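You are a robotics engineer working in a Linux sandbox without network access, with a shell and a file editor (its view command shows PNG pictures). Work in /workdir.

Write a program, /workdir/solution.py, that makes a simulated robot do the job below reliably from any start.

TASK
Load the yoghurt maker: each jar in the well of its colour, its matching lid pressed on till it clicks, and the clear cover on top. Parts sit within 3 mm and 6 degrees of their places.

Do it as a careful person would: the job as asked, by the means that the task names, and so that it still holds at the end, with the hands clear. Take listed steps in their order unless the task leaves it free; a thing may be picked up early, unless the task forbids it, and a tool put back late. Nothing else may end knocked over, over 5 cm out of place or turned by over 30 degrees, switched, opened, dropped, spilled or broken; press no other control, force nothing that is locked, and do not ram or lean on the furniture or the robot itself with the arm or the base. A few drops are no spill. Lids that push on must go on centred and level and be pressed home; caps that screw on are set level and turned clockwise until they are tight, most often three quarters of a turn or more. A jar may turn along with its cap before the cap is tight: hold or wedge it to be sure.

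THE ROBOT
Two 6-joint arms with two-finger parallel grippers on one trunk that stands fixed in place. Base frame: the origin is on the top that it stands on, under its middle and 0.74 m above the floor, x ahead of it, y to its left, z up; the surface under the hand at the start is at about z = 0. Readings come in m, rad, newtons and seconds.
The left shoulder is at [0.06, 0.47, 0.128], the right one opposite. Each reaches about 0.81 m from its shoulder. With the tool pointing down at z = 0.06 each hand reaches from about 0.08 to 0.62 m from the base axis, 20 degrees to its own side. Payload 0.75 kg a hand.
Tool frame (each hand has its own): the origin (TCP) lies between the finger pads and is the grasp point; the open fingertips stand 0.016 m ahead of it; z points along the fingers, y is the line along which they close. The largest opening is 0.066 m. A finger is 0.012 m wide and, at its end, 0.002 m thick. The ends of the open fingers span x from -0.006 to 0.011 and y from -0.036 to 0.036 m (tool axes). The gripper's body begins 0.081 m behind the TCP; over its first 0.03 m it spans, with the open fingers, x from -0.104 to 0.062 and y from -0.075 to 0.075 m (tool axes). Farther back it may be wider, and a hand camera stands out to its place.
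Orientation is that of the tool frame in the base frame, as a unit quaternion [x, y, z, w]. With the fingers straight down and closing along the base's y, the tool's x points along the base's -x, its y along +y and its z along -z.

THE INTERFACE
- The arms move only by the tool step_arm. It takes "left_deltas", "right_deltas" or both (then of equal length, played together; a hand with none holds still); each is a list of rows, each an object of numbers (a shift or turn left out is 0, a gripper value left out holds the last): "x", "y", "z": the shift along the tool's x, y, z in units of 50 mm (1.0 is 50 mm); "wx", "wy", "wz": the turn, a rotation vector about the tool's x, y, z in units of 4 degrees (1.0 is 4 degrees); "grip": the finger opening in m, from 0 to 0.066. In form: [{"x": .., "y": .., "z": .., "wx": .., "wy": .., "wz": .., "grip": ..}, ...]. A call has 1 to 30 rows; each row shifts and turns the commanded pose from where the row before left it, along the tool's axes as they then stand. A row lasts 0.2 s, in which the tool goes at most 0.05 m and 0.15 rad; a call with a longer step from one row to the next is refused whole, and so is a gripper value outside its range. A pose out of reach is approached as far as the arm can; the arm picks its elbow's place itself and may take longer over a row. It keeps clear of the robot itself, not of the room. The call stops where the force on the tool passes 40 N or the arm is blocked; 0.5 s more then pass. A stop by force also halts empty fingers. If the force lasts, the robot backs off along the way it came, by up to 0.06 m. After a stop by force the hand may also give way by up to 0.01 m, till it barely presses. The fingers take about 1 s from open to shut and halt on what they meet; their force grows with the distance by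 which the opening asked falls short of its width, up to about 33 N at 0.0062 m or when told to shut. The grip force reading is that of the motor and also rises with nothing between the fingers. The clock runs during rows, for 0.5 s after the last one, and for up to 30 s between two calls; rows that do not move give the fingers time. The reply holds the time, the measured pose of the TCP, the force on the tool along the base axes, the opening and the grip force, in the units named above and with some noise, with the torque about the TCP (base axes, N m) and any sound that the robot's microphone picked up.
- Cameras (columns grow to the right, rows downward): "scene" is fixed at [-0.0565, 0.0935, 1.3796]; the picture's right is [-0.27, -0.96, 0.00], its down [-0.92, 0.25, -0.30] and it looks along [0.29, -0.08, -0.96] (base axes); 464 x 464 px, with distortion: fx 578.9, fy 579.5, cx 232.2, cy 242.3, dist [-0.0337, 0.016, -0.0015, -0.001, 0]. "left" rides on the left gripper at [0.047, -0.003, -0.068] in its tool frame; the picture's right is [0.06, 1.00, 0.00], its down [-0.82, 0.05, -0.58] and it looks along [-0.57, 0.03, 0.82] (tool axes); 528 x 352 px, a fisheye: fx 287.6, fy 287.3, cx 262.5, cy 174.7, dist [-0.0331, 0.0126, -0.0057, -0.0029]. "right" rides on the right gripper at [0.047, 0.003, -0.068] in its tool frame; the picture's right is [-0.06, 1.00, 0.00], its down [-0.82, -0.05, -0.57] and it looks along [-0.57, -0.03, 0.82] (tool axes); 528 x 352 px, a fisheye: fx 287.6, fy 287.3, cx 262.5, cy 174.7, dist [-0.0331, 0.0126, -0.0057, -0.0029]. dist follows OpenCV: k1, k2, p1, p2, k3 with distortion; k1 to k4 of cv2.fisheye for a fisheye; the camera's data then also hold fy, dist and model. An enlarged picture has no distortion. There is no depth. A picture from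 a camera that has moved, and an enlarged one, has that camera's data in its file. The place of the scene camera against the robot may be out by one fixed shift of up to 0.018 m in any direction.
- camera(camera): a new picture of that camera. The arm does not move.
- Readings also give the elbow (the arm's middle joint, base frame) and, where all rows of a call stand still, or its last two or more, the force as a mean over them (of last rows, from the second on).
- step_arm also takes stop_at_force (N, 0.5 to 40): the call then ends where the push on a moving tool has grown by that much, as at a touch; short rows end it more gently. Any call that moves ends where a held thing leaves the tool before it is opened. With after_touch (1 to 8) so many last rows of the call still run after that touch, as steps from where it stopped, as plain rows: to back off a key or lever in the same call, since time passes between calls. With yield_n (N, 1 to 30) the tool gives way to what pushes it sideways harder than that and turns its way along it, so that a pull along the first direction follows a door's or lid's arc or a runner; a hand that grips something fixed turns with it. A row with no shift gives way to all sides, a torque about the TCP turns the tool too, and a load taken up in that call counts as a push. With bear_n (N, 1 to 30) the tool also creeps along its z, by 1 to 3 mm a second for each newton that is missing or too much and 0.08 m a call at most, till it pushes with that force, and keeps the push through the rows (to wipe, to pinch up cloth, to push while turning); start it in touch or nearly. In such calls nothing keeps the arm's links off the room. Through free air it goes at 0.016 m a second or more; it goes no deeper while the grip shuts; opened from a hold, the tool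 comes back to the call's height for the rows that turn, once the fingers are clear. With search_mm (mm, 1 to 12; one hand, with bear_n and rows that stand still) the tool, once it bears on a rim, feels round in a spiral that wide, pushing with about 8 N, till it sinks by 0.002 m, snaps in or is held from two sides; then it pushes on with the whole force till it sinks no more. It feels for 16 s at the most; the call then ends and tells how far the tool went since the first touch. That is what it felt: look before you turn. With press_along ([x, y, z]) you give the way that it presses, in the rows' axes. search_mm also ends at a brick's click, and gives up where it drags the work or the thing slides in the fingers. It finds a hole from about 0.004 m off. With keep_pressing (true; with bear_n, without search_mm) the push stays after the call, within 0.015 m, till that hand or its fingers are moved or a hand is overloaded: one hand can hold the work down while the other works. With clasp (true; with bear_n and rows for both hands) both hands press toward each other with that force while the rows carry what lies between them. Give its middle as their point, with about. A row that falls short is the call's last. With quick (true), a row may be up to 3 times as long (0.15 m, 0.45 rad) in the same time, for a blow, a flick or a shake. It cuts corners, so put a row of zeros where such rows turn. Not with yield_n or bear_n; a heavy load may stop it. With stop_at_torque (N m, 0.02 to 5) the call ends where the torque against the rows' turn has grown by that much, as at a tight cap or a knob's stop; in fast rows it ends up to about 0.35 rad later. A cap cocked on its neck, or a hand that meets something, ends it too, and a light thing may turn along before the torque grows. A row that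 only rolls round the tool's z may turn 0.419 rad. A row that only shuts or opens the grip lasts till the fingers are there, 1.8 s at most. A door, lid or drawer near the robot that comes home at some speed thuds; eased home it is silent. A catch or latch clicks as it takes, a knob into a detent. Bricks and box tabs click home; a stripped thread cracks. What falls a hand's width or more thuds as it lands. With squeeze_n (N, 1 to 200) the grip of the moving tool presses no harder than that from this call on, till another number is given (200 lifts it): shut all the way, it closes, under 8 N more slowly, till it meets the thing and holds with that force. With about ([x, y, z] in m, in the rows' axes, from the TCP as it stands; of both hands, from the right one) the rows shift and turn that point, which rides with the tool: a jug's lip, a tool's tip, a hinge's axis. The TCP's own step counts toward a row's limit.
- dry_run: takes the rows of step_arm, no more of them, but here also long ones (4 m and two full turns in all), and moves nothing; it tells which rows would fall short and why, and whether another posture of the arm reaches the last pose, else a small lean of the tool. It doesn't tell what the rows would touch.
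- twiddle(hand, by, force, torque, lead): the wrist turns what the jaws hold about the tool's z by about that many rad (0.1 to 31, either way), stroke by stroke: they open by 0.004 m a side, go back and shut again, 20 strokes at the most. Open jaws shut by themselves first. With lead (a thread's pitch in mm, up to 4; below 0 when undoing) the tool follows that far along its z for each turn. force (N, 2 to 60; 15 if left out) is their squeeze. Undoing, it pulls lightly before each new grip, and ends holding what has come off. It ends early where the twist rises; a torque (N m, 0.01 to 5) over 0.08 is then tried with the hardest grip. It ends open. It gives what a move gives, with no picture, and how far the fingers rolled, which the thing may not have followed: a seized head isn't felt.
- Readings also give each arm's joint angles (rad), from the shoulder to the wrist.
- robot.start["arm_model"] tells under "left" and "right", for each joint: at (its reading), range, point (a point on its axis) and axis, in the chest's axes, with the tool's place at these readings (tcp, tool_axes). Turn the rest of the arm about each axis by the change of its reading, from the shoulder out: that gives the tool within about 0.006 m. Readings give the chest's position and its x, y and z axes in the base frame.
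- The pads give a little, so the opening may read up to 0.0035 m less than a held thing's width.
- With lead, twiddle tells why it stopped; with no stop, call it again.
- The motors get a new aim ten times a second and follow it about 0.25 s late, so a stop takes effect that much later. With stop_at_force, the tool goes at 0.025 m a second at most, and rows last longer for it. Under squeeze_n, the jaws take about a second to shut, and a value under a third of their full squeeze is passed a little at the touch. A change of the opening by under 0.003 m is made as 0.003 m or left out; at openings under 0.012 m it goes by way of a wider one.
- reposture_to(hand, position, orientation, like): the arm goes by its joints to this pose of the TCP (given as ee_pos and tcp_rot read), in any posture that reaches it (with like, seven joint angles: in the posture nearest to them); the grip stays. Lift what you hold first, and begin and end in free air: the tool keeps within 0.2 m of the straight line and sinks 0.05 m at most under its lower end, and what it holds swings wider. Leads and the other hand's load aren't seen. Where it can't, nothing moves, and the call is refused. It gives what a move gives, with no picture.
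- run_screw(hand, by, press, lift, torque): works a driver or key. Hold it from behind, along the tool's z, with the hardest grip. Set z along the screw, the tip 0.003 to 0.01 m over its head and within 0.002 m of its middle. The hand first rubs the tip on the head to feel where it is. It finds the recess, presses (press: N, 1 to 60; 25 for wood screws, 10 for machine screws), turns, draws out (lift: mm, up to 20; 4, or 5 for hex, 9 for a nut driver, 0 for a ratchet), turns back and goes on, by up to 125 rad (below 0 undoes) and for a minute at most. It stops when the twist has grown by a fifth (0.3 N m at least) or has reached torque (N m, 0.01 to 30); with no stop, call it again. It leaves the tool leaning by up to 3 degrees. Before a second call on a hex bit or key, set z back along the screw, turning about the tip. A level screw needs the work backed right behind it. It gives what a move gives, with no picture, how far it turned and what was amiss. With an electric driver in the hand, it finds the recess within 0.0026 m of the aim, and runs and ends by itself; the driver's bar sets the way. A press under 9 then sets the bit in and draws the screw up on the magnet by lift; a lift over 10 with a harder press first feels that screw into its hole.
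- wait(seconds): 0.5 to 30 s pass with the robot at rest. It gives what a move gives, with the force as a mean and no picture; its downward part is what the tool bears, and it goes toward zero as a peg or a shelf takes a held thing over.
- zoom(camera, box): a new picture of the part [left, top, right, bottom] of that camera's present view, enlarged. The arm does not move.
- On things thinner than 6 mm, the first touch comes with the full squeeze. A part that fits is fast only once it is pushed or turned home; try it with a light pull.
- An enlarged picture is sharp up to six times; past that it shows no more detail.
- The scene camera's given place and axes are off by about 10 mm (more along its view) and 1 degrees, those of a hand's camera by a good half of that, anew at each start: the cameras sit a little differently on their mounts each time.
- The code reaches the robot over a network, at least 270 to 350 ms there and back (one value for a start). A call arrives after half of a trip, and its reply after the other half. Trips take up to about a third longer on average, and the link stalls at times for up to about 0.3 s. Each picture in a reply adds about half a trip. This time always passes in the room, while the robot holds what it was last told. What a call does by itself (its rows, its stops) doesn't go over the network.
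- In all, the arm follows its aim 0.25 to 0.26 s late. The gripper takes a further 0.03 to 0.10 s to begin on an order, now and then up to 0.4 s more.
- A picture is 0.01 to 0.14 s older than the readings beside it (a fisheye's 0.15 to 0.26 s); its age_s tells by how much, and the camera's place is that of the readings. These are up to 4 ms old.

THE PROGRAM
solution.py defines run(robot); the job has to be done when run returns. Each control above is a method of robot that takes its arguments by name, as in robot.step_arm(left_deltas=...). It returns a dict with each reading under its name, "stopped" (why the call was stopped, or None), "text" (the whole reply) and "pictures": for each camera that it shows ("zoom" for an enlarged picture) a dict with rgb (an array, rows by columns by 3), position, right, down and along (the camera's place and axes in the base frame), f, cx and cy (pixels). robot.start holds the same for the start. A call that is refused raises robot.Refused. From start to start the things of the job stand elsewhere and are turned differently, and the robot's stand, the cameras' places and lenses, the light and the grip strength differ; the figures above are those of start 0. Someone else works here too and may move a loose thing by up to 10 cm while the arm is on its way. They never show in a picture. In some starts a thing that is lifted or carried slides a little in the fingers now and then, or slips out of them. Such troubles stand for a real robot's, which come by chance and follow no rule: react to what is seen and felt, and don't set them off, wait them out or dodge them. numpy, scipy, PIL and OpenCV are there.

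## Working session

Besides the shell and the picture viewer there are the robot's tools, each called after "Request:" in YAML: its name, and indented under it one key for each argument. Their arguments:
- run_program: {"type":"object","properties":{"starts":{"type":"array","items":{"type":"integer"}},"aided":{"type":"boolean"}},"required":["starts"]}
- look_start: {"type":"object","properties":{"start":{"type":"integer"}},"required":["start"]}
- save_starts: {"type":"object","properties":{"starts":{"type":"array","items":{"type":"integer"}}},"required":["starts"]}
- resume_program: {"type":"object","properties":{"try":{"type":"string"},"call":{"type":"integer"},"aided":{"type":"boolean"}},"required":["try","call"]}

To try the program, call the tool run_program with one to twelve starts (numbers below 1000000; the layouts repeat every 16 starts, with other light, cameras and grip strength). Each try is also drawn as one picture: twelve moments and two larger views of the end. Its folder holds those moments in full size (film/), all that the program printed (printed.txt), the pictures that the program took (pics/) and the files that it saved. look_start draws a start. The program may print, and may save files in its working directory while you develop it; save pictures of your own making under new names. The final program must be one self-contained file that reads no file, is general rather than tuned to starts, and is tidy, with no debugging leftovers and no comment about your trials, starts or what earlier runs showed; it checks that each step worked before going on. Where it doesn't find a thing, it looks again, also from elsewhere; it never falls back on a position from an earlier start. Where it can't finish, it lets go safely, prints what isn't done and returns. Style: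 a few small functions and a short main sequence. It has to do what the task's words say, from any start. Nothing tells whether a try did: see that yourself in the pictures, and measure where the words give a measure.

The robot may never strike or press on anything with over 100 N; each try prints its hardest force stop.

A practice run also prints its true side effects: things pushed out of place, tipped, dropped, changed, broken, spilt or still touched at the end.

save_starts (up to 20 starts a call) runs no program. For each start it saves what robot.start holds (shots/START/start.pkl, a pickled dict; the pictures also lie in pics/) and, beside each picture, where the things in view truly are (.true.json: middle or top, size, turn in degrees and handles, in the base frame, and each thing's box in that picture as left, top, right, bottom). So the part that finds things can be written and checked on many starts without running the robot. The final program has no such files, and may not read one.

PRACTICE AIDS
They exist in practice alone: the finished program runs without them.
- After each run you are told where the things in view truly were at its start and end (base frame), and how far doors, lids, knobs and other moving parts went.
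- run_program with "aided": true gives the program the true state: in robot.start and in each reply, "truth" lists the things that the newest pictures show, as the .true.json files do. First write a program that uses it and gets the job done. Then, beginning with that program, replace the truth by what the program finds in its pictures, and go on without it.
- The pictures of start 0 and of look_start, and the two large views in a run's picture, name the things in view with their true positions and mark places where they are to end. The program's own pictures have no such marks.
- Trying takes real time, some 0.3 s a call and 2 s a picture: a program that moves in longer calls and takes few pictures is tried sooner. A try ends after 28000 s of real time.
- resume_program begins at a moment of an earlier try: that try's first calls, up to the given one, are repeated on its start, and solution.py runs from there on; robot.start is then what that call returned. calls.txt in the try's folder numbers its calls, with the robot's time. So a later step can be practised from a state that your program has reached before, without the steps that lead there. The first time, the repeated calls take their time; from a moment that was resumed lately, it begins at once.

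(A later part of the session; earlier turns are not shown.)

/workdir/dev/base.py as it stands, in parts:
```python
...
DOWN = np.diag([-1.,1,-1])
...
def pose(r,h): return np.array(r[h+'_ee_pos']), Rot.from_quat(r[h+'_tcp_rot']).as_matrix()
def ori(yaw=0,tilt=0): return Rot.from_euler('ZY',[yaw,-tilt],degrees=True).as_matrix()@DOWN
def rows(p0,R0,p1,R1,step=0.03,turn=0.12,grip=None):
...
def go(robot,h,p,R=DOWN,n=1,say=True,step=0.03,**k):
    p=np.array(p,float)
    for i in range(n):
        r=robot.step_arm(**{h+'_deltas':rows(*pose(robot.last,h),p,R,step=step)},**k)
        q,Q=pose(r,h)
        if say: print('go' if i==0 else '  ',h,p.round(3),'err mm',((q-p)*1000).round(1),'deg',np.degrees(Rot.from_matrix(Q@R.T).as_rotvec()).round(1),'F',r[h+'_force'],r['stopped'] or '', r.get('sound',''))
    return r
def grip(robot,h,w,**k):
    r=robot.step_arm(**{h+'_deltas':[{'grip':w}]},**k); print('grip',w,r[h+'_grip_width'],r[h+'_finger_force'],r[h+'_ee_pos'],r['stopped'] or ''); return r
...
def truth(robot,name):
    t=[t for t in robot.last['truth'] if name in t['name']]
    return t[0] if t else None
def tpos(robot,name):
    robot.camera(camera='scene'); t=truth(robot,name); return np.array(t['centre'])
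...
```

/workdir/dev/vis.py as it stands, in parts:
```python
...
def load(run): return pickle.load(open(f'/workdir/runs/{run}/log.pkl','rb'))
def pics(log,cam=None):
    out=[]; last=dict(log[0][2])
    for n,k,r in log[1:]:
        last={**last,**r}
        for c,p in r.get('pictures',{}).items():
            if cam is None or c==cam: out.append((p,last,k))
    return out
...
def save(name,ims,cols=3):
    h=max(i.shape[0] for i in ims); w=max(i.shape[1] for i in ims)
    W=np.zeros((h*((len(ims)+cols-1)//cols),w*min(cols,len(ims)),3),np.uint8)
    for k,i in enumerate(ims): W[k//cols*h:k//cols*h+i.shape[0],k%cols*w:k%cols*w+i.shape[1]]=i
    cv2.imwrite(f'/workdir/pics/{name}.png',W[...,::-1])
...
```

View /workdir/pics/m.png

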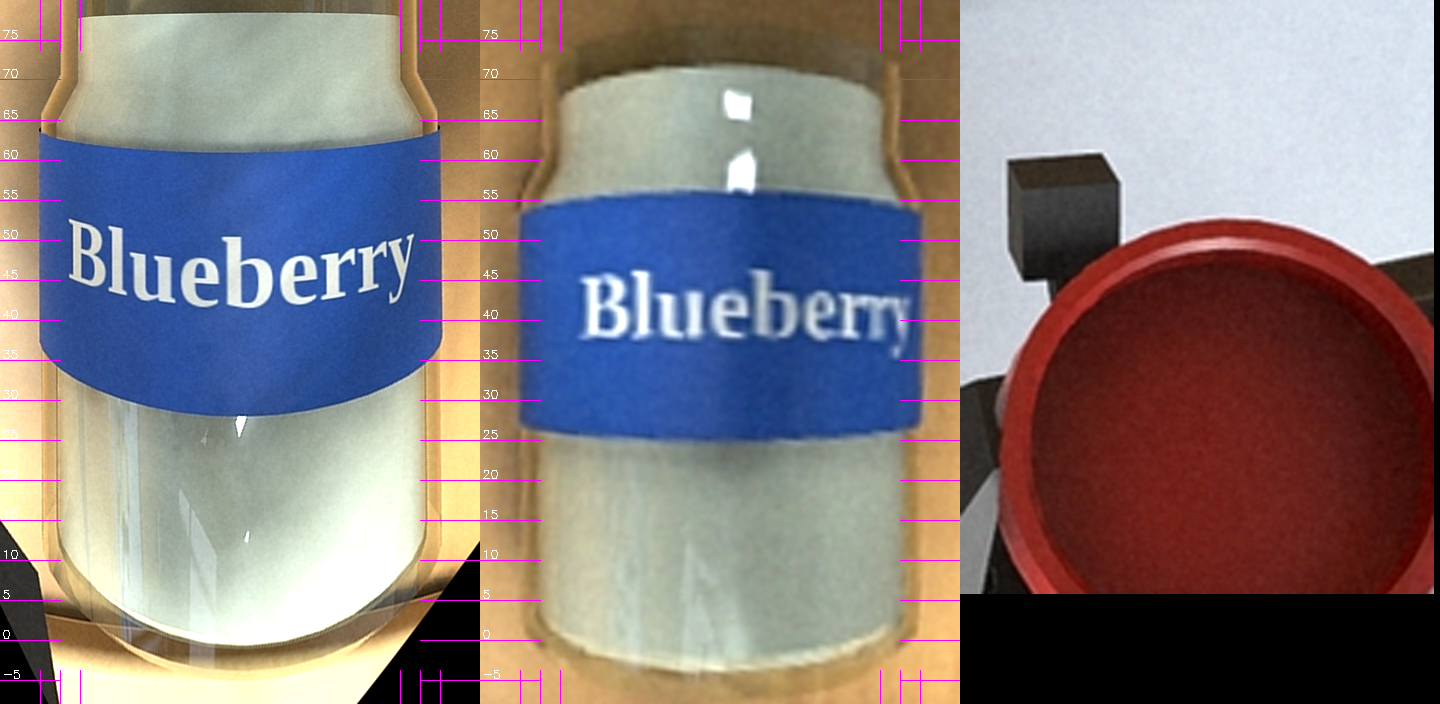

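```bash
cd /workdir/dev
cat > kin.py <<'EOF'
from vis import *
def fk(M,q):
    R=np.eye(3);t=np.zeros(3)
    for a,p,d in zip(M['axis'],M['point'],np.array(q)-M['at']):
        D=Rot.from_rotvec(np.array(a)*d).as_matrix(); p=np.array(p)
        t=t+R@(p-D@p); R=R@D
    return R@M['tcp']+t+[0,0,.128], R@np.array(M['tool_axes']).T
def ik(M,p,R,q0):
    def res(x):
        q=np.insert(x,2,0); P,Q=fk(M,q); return np.r_[P-p,.2*Rot.from_matrix(Q@R.T).as_rotvec()]
    return np.insert(least_squares(res,np.delete(q0,2)).x,2,0)
def cmds(log,h):
    r=log[0][2]; p=np.array(r[h+'_ee_pos']); R=Rot.from_quat(r[h+'_tcp_rot']).as_matrix(); out=[]
    for n,k,r in log[1:]:
        if n!='step_arm': continue
        for w in k.get(h+'_deltas',[]):
            p=p+R@np.array([w.get(c,0) for c in 'xyz'])*.05; R=R@Rot.from_rotvec(np.radians(4*np.array([w.get('w'+c,0) for c in 'xyz']))).as_matrix()
        out.append((p,R,r))
    return out
if __name__=='__main__':
    import sys
    log=load(sys.argv[1]); h=sys.argv[2]; M=log[0][2]['arm_model'][h]
    C=[];Q=[]
    for p,R,r in cmds(log,h):
        q=np.array(r[h+'_joint angles']); C.append(ik(M,p,R,q)); 
        Q.append(ik(M,np.array(r[h+'_ee_pos']),Rot.from_quat(r[h+'_tcp_rot']).as_matrix(),q))
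    C=np.array(C)[:,[0,1,3,4,5,6]];Q=np.array(Q)[:,[0,1,3,4,5,6]]
    np.set_printoptions(linewidth=200,suppress=True)
    a,b=int(sys.argv[3]),int(sys.argv[4])
    for i in range(a,min(b,len(C))): print(i,'dC',' '.join('%6.0f'%x for x in (C[i]-C[i-1])*1e3),'| dQ',' '.join('%6.0f'%x for x in (Q[i]-Q[i-1])*1e3),'| C-Q',' '.join('%5.1f'%x for x in (C[i]-Q[i])*1e3))
EOF
python3 kin.py 004_start0 right 39 73
```

```text
39 dC   -190    811  -1347    601   1509   -662 | dQ   -195    796  -1326    613   1492   -674 | C-Q  -2.1  18.8 -19.7   2.3  14.9  -3.0
40 dC      2     14    -22      1     16     -1 | dQ      1     22    -33      1     25     -0 | C-Q  -0.7  10.6  -8.0   2.6   5.0  -3.4
41 dC      1     -8     12      0    -10     -1 | dQ     -1      1     -2      6     -5      0 | C-Q   2.0   1.2   5.6  -2.8   0.3  -4.0
42 dC     79   -291    457    -35   -515    946 | dQ     81   -279    459    -36   -514    940 | C-Q   0.2 -10.4   3.7  -1.7  -0.7   2.6
43 dC     -1    -11     -1     -1     -2      7 | dQ      0    -11      1     -3     -1     11 | C-Q  -0.8 -10.5   1.8   0.4  -2.1  -0.9
44 dC     -1     -0     -2      2     -1     -4 | dQ      0     -1      1     -1     -2      1 | C-Q  -2.2  -9.3  -0.8   3.2  -1.3  -5.0
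45 dC     -6      4     -7      3      2     -8 | dQ     -1     -1      1      1     -2     -4 | C-Q  -6.5  -3.6  -9.0   5.1   2.1  -9.8
46 dC     -4      6     -8      2      3     -5 | dQ     -3     -0     -6     -1      1     -1 | C-Q  -7.4   2.3 -10.8   8.3   4.6 -13.5
47 dC     -1      6     -2      3      3     -4 | dQ     -3      1     -6      5      6     -4 | C-Q  -5.2   7.5  -6.3   6.9   1.1 -13.0
48 dC      5     11     -3     -1     -2      3 | dQ     -1      1      0      3     -2     -7 | C-Q   0.0  17.0  -9.4   2.6   1.5  -2.7
49 dC      5     10     -3     -4      0     10 | dQ      2     14     -5      0      3      4 | C-Q   3.5  12.3  -7.2  -1.7  -0.8   3.8
50 dC      3     -5      2     -4     -2      7 | dQ      4     -0      1      0     -0      4 | C-Q   3.4   8.0  -5.4  -5.9  -3.1   6.8
51 dC      4     -7      6     -4     -3      7 | dQ      9      0     -1    -11     -1     20 | C-Q  -1.2   0.2   1.6   0.7  -5.4  -5.5
52 dC     -5     -8      7      7     -2    -12 | dQ     -2      0     -1      5      0    -13 | C-Q  -3.7  -8.0   9.1   2.8  -8.1  -4.6
53 dC     -3     -8      8      2     -3      1 | dQ     -1     -3      9     -1     -4      2 | C-Q  -5.7 -13.0   7.6   6.0  -6.8  -5.4
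54 dC     -5    -10      6      3     -1     -3 | dQ     -7     -9      5      8     -6     -7 | C-Q  -2.9 -14.7   8.6   1.1  -1.9  -1.4
55 dC      3     -2      1     -5      5      4 | dQ     -0     -5      4     -0      1     -0 | C-Q   0.2 -11.6   5.4  -3.9   2.3   3.0
56 dC      3      3     -3     -5      4      4 | dQ      5     -1      0    -11      7      7 | C-Q  -1.3  -7.3   2.0   1.8   0.0   0.1
57 dC     -1      7      4      6    -12     -3 | dQ      0     -1      2     -0     -8      2 | C-Q  -2.8   0.6   4.0   7.9  -4.1  -5.0
58 dC     -1      8      2      6     -4     -5 | dQ     -1      3     -3     12     -0     -7 | C-Q  -2.9   5.7   8.4   1.9  -7.7  -3.6
59 dC     -0      5      4     -6     -4      1 | dQ     -0     -2     11     -4    -11     -1 | C-Q  -2.6  12.5   1.9  -0.5  -0.1  -0.7
60 dC      0      4    -13     -2     17      3 | dQ     -1      5     -3     -0     14     -1 | C-Q  -0.9  11.5  -8.1  -2.7   2.7   3.5
61 dC      2     -1    -10     -2      3      4 | dQ     -1      2    -16     -1     11      8 | C-Q   1.3   8.4  -2.2  -4.2  -5.6   0.1
62 dC      2     -3      6     -1     -8     -3 | dQ      1     -0      2     -2    -15     -5 | C-Q   2.7   5.9   1.3  -3.8   0.6   1.4
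63 dC     10     -9     12      1      4     10 | dQ     13      0      7     -3      3     14 | C-Q  -0.5  -3.4   6.8   0.2   2.0  -2.8
64 dC     -3     -9      5      4      1     -4 | dQ     -1     -1      6      1      2     -1 | C-Q  -3.2 -11.4   5.7   3.5   1.4  -6.3
65 dC     -3     -8     -1      3     -1     -4 | dQ     -4     -7      1      6      0     -7 | C-Q  -2.1 -12.1   3.9   1.0   0.2  -2.5
66 dC     -8      6    -10     -2      1     -5 | dQ     -9     -1      0      2      2    -10 | C-Q  -0.6  -5.5  -6.8  -3.2  -0.5   2.0
67 dC      2      7    -11     -4     -1      5 | dQ      1     -2     -8     -6     -1     12 | C-Q  -0.1   2.6  -9.9  -1.8   0.0  -5.8
68 dC      1      8     -3      1      1     -8 | dQ      0     -1      0     -1     -2     -6 | C-Q   0.3  11.8 -13.6   0.4   2.7  -8.0
69 dC      0      0     -0     -0     -0      0 | dQ     -0      3     -9     -1      4     -2 | C-Q   0.4   8.9  -4.2   1.1  -1.1  -6.0
70 dC     -0      0     -0      0      0      0 | dQ      1      0     -1     -0      1      1 | C-Q  -0.7   8.5  -2.9   1.2  -1.9  -7.2
71 dC     -0      0      0      0     -0     -0 | dQ     -1      1     -2      2      2     -6 | C-Q   0.6   7.6  -1.4  -0.7  -3.6  -1.4
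72 dC      0     -0     -0     -0     -0      0 | dQ      1     -1      1      1     -2      1 | C-Q  -0.5   8.4  -2.5  -1.7  -1.6  -2.3
```

Request:
save_starts:
  starts: [16,17,18,19,20,21,22,23,24,25,26,27,28,29,30,31,32,33,34,35]

```text
shots/16: start.pkl, pics/000_scene.true.json, pics/000_right.true.json, pics/000_left.true.json
shots/17: start.pkl, pics/000_scene.true.json, pics/000_right.true.json, pics/000_left.true.json
shots/18: start.pkl, pics/000_scene.true.json, pics/000_right.true.json, pics/000_left.true.json
shots/19: start.pkl, pics/000_scene.true.json, pics/000_right.true.json, pics/000_left.true.json
shots/20: start.pkl, pics/000_scene.true.json, pics/000_right.true.json, pics/000_left.true.json
shots/21: start.pkl, pics/000_scene.true.json, pics/000_right.true.json, pics/000_left.true.json
shots/22: start.pkl, pics/000_scene.true.json, pics/000_right.true.json, pics/000_left.true.json
shots/23: start.pkl, pics/000_scene.true.json, pics/000_right.true.json, pics/000_left.true.json
shots/24: start.pkl, pics/000_scene.true.json, pics/000_right.true.json, pics/000_left.true.json
shots/25: start.pkl, pics/000_scene.true.json, pics/000_right.true.json, pics/000_left.true.json
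shots/26: start.pkl, pics/000_scene.true.json, pics/000_right.true.json, pics/000_left.true.json
shots/27: start.pkl, pics/000_scene.true.json, pics/000_right.true.json, pics/000_left.true.json
shots/28: start.pkl, pics/000_scene.true.json, pics/000_right.true.json, pics/000_left.true.json
shots/29: start.pkl, pics/000_scene.true.json, pics/000_right.true.json, pics/000_left.true.json
shots/30: start.pkl, pics/000_scene.true.json, pics/000_right.true.json, pics/000_left.true.json
shots/31: start.pkl, pics/000_scene.true.json, pics/000_right.true.json, pics/000_left.true.json
shots/32: start.pkl, pics/000_scene.true.json, pics/000_right.true.json, pics/000_left.true.json
shots/33: start.pkl, pics/000_scene.true.json, pics/000_right.true.json, pics/000_left.true.json
shots/34: start.pkl, pics/000_scene.true.json, pics/000_right.true.json, pics/000_left.true.json
shots/35: start.pkl, pics/000_scene.true.json, pics/000_right.true.json, pics/000_left.true.json
```

Request:
save_starts:
  starts: [36,37,38,39,40,41,42,43,44,45,46,47,48,49,50,51,52,53,54,55]

```text
shots/36: start.pkl, pics/000_scene.true.json, pics/000_right.true.json, pics/000_left.true.json
shots/37: start.pkl, pics/000_scene.true.json, pics/000_right.true.json, pics/000_left.true.json
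shots/38: start.pkl, pics/000_scene.true.json, pics/000_right.true.json, pics/000_left.true.json
shots/39: start.pkl, pics/000_scene.true.json, pics/000_right.true.json, pics/000_left.true.json
shots/40: start.pkl, pics/000_scene.true.json, pics/000_right.true.json, pics/000_left.true.json
shots/41: start.pkl, pics/000_scene.true.json, pics/000_right.true.json, pics/000_left.true.json
shots/42: start.pkl, pics/000_scene.true.json, pics/000_right.true.json, pics/000_left.true.json
shots/43: start.pkl, pics/000_scene.true.json, pics/000_right.true.json, pics/000_left.true.json
shots/44: start.pkl, pics/000_scene.true.json, pics/000_right.true.json, pics/000_left.true.json
shots/45: start.pkl, pics/000_scene.true.json, pics/000_right.true.json, pics/000_left.true.json
shots/46: start.pkl, pics/000_scene.true.json, pics/000_right.true.json, pics/000_left.true.json
shots/47: start.pkl, pics/000_scene.true.json, pics/000_right.true.json, pics/000_left.true.json
shots/48: start.pkl, pics/000_scene.true.json, pics/000_right.true.json, pics/000_left.true.json
shots/49: start.pkl, pics/000_scene.true.json, pics/000_right.true.json, pics/000_left.true.json
shots/50: start.pkl, pics/000_scene.true.json, pics/000_right.true.json, pics/000_left.true.json
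shots/51: start.pkl, pics/000_scene.true.json, pics/000_right.true.json, pics/000_left.true.json
shots/52: start.pkl, pics/000_scene.true.json, pics/000_right.true.json, pics/000_left.true.json
shots/53: start.pkl, pics/000_scene.true.json, pics/000_right.true.json, pics/000_left.true.json
shots/54: start.pkl, pics/000_scene.true.json, pics/000_right.true.json, pics/000_left.true.json
shots/55: start.pkl, pics/000_scene.true.json, pics/000_right.true.json, pics/000_left.true.json
```

```bash
cd /workdir/dev && cat > a4.py <<'EOF'
from vis import *
import json
ims=[]
for i in range(56):
    d=pickle.load(open(f'../shots/{i}/start.pkl','rb')); s=d['pictures']['scene']
    if i>=16:
        ims.append(cv2.resize(s['rgb'],(232,232),interpolation=cv2.INTER_AREA))
    T=json.load(open(f'../shots/{i}/pics/000_scene.true.json'))['things']
    if i%16 in (0,5,11): print(i,s['position'],s['f'],[t['centre'] for t in T if 'maker' in t['name'] or 'cherry' in t['name']])
save('m',ims,8)
EOF
python3 a4.py
```

```text
0 [-0.0565  0.0935  1.3796] 578.9 [[0.29, -0.129, 0.025], [0.333, 0.187, 0.046]]
5 [ 0.0691 -0.2089  1.0632] 417.4 [[0.292, -0.085, 0.025], [0.503, 0.055, 0.04]]
11 [-0.6358 -1.0521  1.0652] 615.5 [[0.312, -0.101, 0.025], [0.439, 0.064, 0.046]]
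16 [ 0.0268 -0.044   1.0384] 414.9 [[0.29, -0.13, 0.025], [0.333, 0.187, 0.046]]
21 [-0.0095  0.0357  1.0337] 403.2 [[0.292, -0.085, 0.025], [0.503, 0.055, 0.04]]
27 [0.0802 0.0027 1.0182] 389.0 [[0.312, -0.101, 0.025], [0.439, 0.064, 0.046]]
32 [-0.1948  0.0126  1.327 ] 595.6 [[0.29, -0.13, 0.025], [0.333, 0.187, 0.046]]
37 [-0.0342 -0.1927  1.0311] 406.5 [[0.292, -0.085, 0.025], [0.503, 0.055, 0.04]]
43 [-0.1067 -0.4526  0.8505] 461.4 [[0.312, -0.101, 0.025], [0.439, 0.064, 0.046]]
48 [-0.0637  0.0179  1.0415] 397.6 [[0.29, -0.13, 0.025], [0.333, 0.187, 0.046]]
53 [-0.064  -0.1041  1.0233] 399.7 [[0.292, -0.085, 0.025], [0.503, 0.055, 0.04]]
```

View /workdir/pics/m.png

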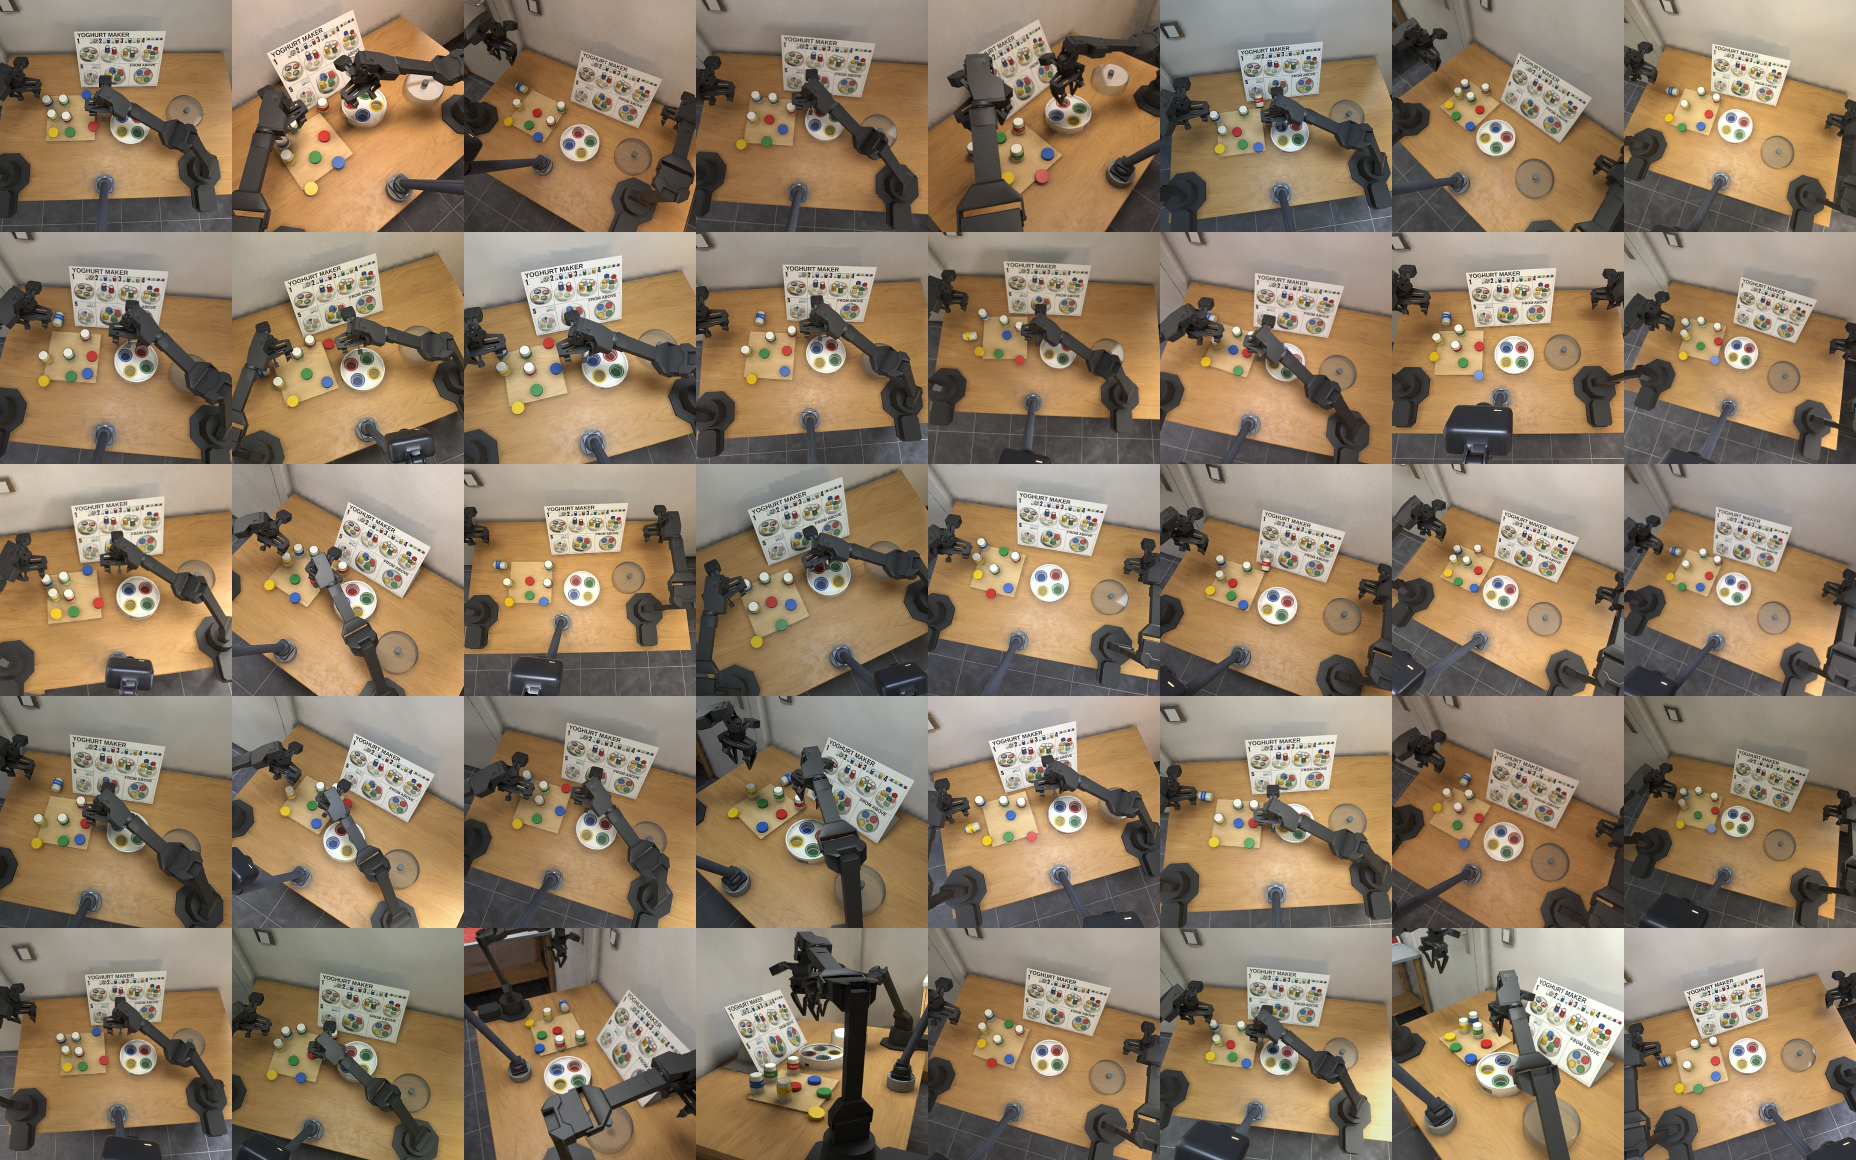

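```bash
cd /workdir
cat > dev/e4.py <<'EOF'
ANG=dict(red=45,blue=135,yellow=-135,green=-45)
def main(robot):
    h='left'; G=lambda p,R=DOWN,n=2,**k: go(robot,h,p,R,n=n,say=False,**k)
    P=lambda: pose(robot.last,h)[0]
    def T(name):
        robot.camera(camera=h); return np.array(truth(robot,name)['centre'])
    robot.camera(camera='scene'); m=truth(robot,'maker')
    well=lambda c: np.array(m['centre'])*[1,1,0]+.056*np.array([np.cos(np.radians(m['yaw']+ANG[c])),np.sin(np.radians(m['yaw']+ANG[c])),0])
    R=ori(-45)
    j=tpos(robot,'lemon'); l=tpos(robot,'yellow jar lid'); w=well('yellow'); print(w)
    G(j+(0,0,.1),R); G(j+(0,0,.024),R,n=3); grip(robot,h,0.0); G(j+(0,0,.11),R); off=P()-T('lemon')
    G(w+(0,0,.15)+off,R); off=P()-T('lemon')
    def trial(name,z,d,depth,**k):
        goal=w+(d[0]/1000,d[1]/1000,z)
        G(goal+off+(0,0,.004),R,n=1)
        o=P()-T(name); G(goal+o,R,n=4); a=T(name); p0=P()
        rs=rows(*pose(robot.last,h),p0-(0,0,depth),pose(robot.last,h)[1],step=.002)
        r=robot.step_arm(left_deltas=rs,**k); b=T(name)
        print(name[:5],'from',((a-w)*1000).round(1),'to',((b-w)*1000).round(1),'tilt',truth(robot,name)['tilt'],'hand',((P()-p0)*1000).round(1),r['left_force'],(r['stopped'] or '')[:18],[x for x in r['text'].split('\n') if 'sound' in x or 'click' in x])
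    for d in [(0,0),(2,0),(0,2),(-3,0),(0,-3),(4,0),(0,5),(-5,0)]:
        trial('lemon',.036+.05,d,.025,stop_at_force=20)
        G(P()+(0,0,.03),R,n=1)
    trial('lemon',.036+.05,(0,0),.055,stop_at_force=15)
    grip(robot,h,.064); T('lemon'); G(P()+(0,0,.04),R); w=T('lemon')*[1,1,0]; print(truth(robot,'lemon'))
    G(P()+(0,0,.04),R); G(l+(0,0,.14),R); G(l+(0,0,.03),R); go(robot,h,l,R,step=.005,stop_at_force=8,say=False); G(P()+(0,0,.003),R); grip(robot,h,0.0)
    G(l+(0,0,.12),R); off=P()-T('yellow jar lid'); G(w+(0,0,.13)+off,R); off=P()-T('yellow jar lid')
    for d in [(5,0),(0,4),(-3,0),(0,-2),(0,0)]:
        trial('yellow jar lid',.008+.083,d,.03,stop_at_force=30)
        r=robot.zoom(camera=h,box=[150,0,380,230])
        G(P()+(0,0,.03),R,n=1); print('   lifted: lid',T('yellow jar lid'),'jar',truth(robot,'lemon'))
    grip(robot,h,.064);G(P()+(0,0,.05),R); T('lemon')
EOF
cat dev/base.py dev/e4.py > solution.py
```

```text
(no output)
```

Request:
run_program:
  starts: [6]
  aided: true

```text
start 6: the program ran to its end; ended at 215 s after 189 calls; force stops 0; side effects: none; picture: runs/008_start6/film.png
truly, at the start (base frame, m): yoghurt maker middle [0.286, 0.021, 0.025], turned -90.0 degrees; cherry yoghurt jar middle [0.468, 0.27, 0.046], turned 130.0 degrees; blueberry yoghurt jar middle [0.411, 0.382, 0.046], turned 87.0 degrees; lemon yoghurt jar middle [0.344, 0.367, 0.046], turned -90.0 degrees; apple yoghurt jar middle [0.369, 0.29, 0.046], turned 75.0 degrees; clear cover middle [0.254, -0.258, 0.041], turned -102.0 degrees; red jar lid middle [0.357, 0.212, 0.018], turned 107.0 degrees; blue jar lid middle [0.247, 0.178, 0.018], turned -101.0 degrees; yellow jar lid middle [0.261, 0.367, 0.018], turned 90.0 degrees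; green jar lid middle [0.24, 0.284, 0.018], turned -46.0 degrees; yoghurt board middle [0.344, 0.284, 0.005], turned -90.0 degrees; light switch rocker middle [0.735, 0.5, 0.353], turned to -7.0 degrees (shut -7.0, open 7.0)
truly, at the end (base frame, m): yoghurt maker middle [0.286, 0.021, 0.025], turned -90.0 degrees; cherry yoghurt jar middle [0.468, 0.27, 0.046], turned 130.0 degrees; blueberry yoghurt jar middle [0.411, 0.382, 0.046], turned 87.0 degrees; lemon yoghurt jar middle [0.246, 0.06, 0.05], turned -87.0 degrees; apple yoghurt jar middle [0.369, 0.29, 0.046], turned 75.0 degrees; clear cover middle [0.254, -0.258, 0.041], turned -102.0 degrees; red jar lid middle [0.357, 0.212, 0.018], turned 107.0 degrees; blue jar lid middle [0.247, 0.178, 0.018], turned -101.0 degrees; yellow jar lid middle [0.246, 0.06, 0.084], turned 92.0 degrees; green jar lid middle [0.24, 0.284, 0.018], turned -46.0 degrees; yoghurt board middle [0.344, 0.284, 0.005], turned -90.0 degrees; yoghurt leaflet middle [0.589, -0.035, 0.133], turned -89.0 degrees
truly, parts that move: light switch rocker turns from -7 (shut) to 7 (open) degrees: -7 at the start, -7 to -7 on the way, -7 at the end
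 86. ] to [ 3.6 -0.6 77. ] tilt 2 hand [ 0.6 -0.9 -9.1] [0.4, -1.7, 14.1]  []
lemon from [-0.4  2.4 88. ] to [ 0.6 -0.6 76. ] tilt 3 hand [  0.9  -1.9 -12. ] [1.8, -2.1, 1.9]  []
lemon from [-2.4 -0.6 87. ] to [-0.4 -0.6 75. ] tilt 2 hand [  2.1   0.3 -12.1] [-1.2, 3.1, 18.0]  []
lemon from [ 0.6 -1.6 84. ] to [-1.4  0.4 75. ] tilt 2 hand [-2.   2.7 -9.9] [-4.4, 10.1, -2.8] stopped in row 12  []
lemon from [ 1.6  1.4 87. ] to [ 4.6 -2.6 77. ] tilt 2 hand [  2.2  -3.9 -10.1] [1.1, -3.2, 14.0]  []
lemon from [-0.4  5.4 87. ] to [ 0.6  0.4 75. ] tilt 3 hand [  1.4  -4.1 -11.8] [0.3, -2.0, 4.1]  []
lemon from [-4.4  1.4 85. ] to [-2.4  0.4 67. ] tilt 2 hand [  2.3   0.2 -18.3] [1.0, -1.8, 2.7]  []
lemon from [-0.4  1.4 84. ] to [ 0.6 -1.6 77. ] tilt 3 hand [ 1.2 -2.1 -7. ] [-3.4, 8.7, -2.4] stopped in row 15  []
grip 0.064 0.064 0.1 [0.2416, 0.057, 0.1005] 
{'name': 'lemon yoghurt jar', 'centre': [0.246, 0.06, 0.05], 'size': [0.05, 0.05, 0.072], 'yaw': -82.0, 'tilt': 0, 'foot_top_z': [0.014, 0.086]}
grip 0.0 0.0511 29.2 [0.2602, 0.3678, 0.0299] 
yello from [ 1.  3. 89.] to [ 2.  0. 84.] tilt 0 hand [ 0.8 -2.9 -9.4] [-3.3, 1.0, 28.0]  []
   lifted: lid [0.244 0.065 0.09 ] jar {'name': 'lemon yoghurt jar', 'centre': [0.246, 0.063, 0.056], 'size': [0.05, 0.05, 0.072], 'yaw': -87.0, 'tilt': 4, 'foot_top_z': [0.017, 0.094]}
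yello from [ 0.  4. 92.] to [ 3. -1. 85.] tilt 3 hand [ 2.7 -4.9 -7.8] [-4.5, 0.0, 19.8]  []
   lifted: lid [0.247 0.061 0.1  ] jar {'name': 'lemon yoghurt jar', 'centre': [0.247, 0.061, 0.066], 'size': [0.05, 0.05, 0.072], 'yaw': -83.0, 'tilt': 1, 'foot_top_z': [0.029, 0.102]}
yello from [-2.  1. 91.] to [ 1. -1. 84.] tilt 0 hand [ 2.5 -1.4 -7. ] [0.8, 1.9, 18.2]  []
   lifted: lid [0.245 0.061 0.102] jar {'name': 'lemon yoghurt jar', 'centre': [0.245, 0.062, 0.068], 'size': [0.05, 0.05, 0.072], 'yaw': -83.0, 'tilt': 1, 'foot_top_z': [0.031, 0.104]}
yello from [ 1. -2. 88.] to [ 1. -2. 85.] tilt 2 hand [ 0.9 -0.6 -6.9] [-0.1, 7.7, 25.2]  []
   lifted: lid [0.243 0.061 0.092] jar {'name': 'lemon yoghurt jar', 'centre': [0.245, 0.062, 0.058], 'size': [0.05, 0.05, 0.072], 'yaw': -83.0, 'tilt': 3, 'foot_top_z': [0.021, 0.096]}
yello from [ 0. -1. 92.] to [ 2. -1. 84.] tilt 1 hand [ 1.8 -0.5 -8.4] [-2.9, 7.4, 21.6]  []
   lifted: lid [0.246 0.06  0.097] jar {'name': 'lemon yoghurt jar', 'centre': [0.246, 0.061, 0.063], 'size': [0.05, 0.05, 0.072], 'yaw': -82.0, 'tilt': 2, 'foot_top_z': [0.026, 0.099]}
grip 0.064 0.0637 0.1 [0.2414, 0.0541, 0.0993]
```

```bash
cd /workdir; cut -c1-200 runs/$(ls runs | tail -1)/printed.txt | head -14
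```

```text
[0.24640202 0.06059798 0.        ]
grip 0.0 0.049 29.3 [0.3435, 0.3675, 0.0681] 
lemon from [-0.4  0.4 85. ] to [-0.4  0.4 65. ] tilt 2 hand [  0.1  -0.5 -19.9] [0.9, -1.2, 2.8]  []
lemon from [ 2.6  1.4 86. ] to [ 3.6 -0.6 77. ] tilt 2 hand [ 0.6 -0.9 -9.1] [0.4, -1.7, 14.1]  []
lemon from [-0.4  2.4 88. ] to [ 0.6 -0.6 76. ] tilt 3 hand [  0.9  -1.9 -12. ] [1.8, -2.1, 1.9]  []
lemon from [-2.4 -0.6 87. ] to [-0.4 -0.6 75. ] tilt 2 hand [  2.1   0.3 -12.1] [-1.2, 3.1, 18.0]  []
lemon from [ 0.6 -1.6 84. ] to [-1.4  0.4 75. ] tilt 2 hand [-2.   2.7 -9.9] [-4.4, 10.1, -2.8] stopped in row 12  []
lemon from [ 1.6  1.4 87. ] to [ 4.6 -2.6 77. ] tilt 2 hand [  2.2  -3.9 -10.1] [1.1, -3.2, 14.0]  []
lemon from [-0.4  5.4 87. ] to [ 0.6  0.4 75. ] tilt 3 hand [  1.4  -4.1 -11.8] [0.3, -2.0, 4.1]  []
lemon from [-4.4  1.4 85. ] to [-2.4  0.4 67. ] tilt 2 hand [  2.3   0.2 -18.3] [1.0, -1.8, 2.7]  []
lemon from [-0.4  1.4 84. ] to [ 0.6 -1.6 77. ] tilt 3 hand [ 1.2 -2.1 -7. ] [-3.4, 8.7, -2.4] stopped in row 15  []
grip 0.064 0.064 0.1 [0.2416, 0.057, 0.1005] 
{'name': 'lemon yoghurt jar', 'centre': [0.246, 0.06, 0.05], 'size': [0.05, 0.05, 0.072], 'yaw': -82.0, 'tilt': 0, 'foot_top_z': [0.014, 0.086]}
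grip 0.0 0.0511 29.2 [0.2602, 0.3678, 0.0299] 
```

```bash
cd /workdir/dev; python3 - <<'EOF'
from vis import *
log=load('008_start6')
ks=set()
for i,(n,k,r) in enumerate(log):
    for x in r['text'].split('\n'):
        if not x.startswith(('left_','right_','chest','clock','left joints','taken','stopped in')) and 'times' not in x: print(i,n,x)
    ks|=set(r)
print(ks)
for i,(n,k,r) in enumerate(log):
    if 'stop_at_force' in k: print(i,end=' ')
P=pics(log,'left'); Z=pics(log,'zoom'); print(len(P))
save('m',[P[i][0]['rgb'] for i in (0,1,3,4,29,30,31,32,33)]+[Z[0][0]['rgb'][:352]]+[P[i][0]['rgb'] for i in (34,35)],3)
EOF
```

```text
133 step_arm heard: snap
{'stopped in row 15 (left hand)', '1.83 times; it has an f, cx and cy of its own', 'pictures', 'right_ee_pos', 'arm_model', 'left_finger_force', 'right_elbow', 'right_tcp_rot', 'left_force', 'left_torque', 'left_elbow', 'right_joint angles', 'right_torque', 'left_joint angles', 'left_grip_width', 'text', 'chest position', 'stopped in row 6 (left hand)', 'stopped in row 12 (left hand)', 'left_mean force', 'right_force', 'left_ee_pos', 'right_mean force', "left joints allow a turn about the tool's z of", 'taken', 'truth', 'left_tcp_rot', 'chest axes', 'heard', 'stopped', 'clock', 'right_grip_width', 'right_finger_force'}
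23 33 43 53 63 73 83 93 103 116 133 145 157 169 181 54
```

View /workdir/pics/m.png

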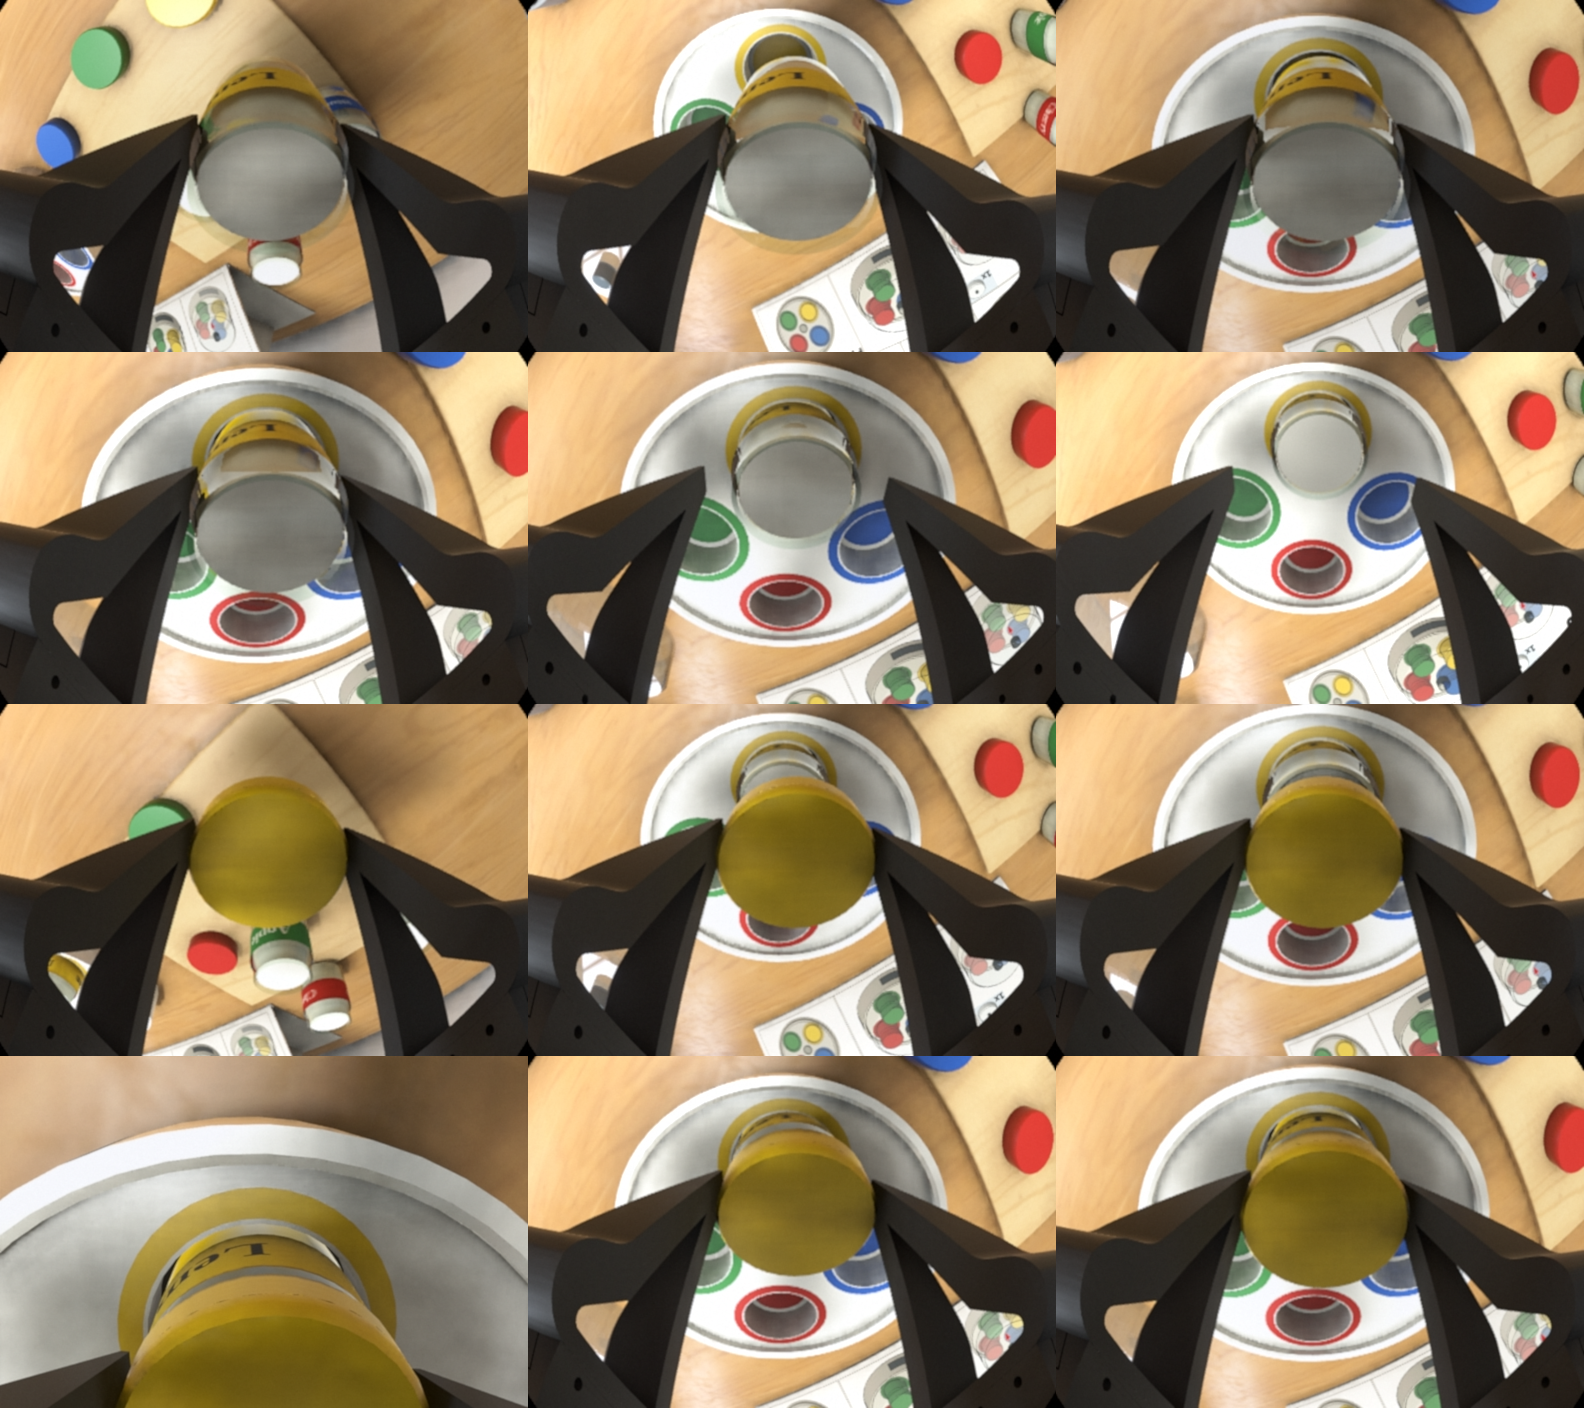

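```bash
cd /workdir
cd dev; python3 - <<'EOF'
from vis import *
P=pics(load('004_start0'),'right')
ims=[]
for i in (26,24):
    im=P[i][0]['rgb'][100:,:300]; im=(255*(im/255.)**.5).astype('u1'); im=cv2.resize(im,None,fx=3,fy=3,interpolation=cv2.INTER_CUBIC)
    for x in range(0,300,20): cv2.putText(im,str(x),(x*3,10),0,.35,(255,0,255)); cv2.line(im,(x*3+1,12),(x*3+1,20),(255,0,255))
    for y in range(100,352,20):
        cv2.putText(im,str(y),(870,(y-100)*3+4),0,.35,(255,0,255))
        for x in range(0,300,20): cv2.circle(im,(x*3+1,(y-100)*3+1),1,(255,0,255),-1)
    ims.append(im)
save('m',ims,2)
EOF
```

```text
(no output)
```

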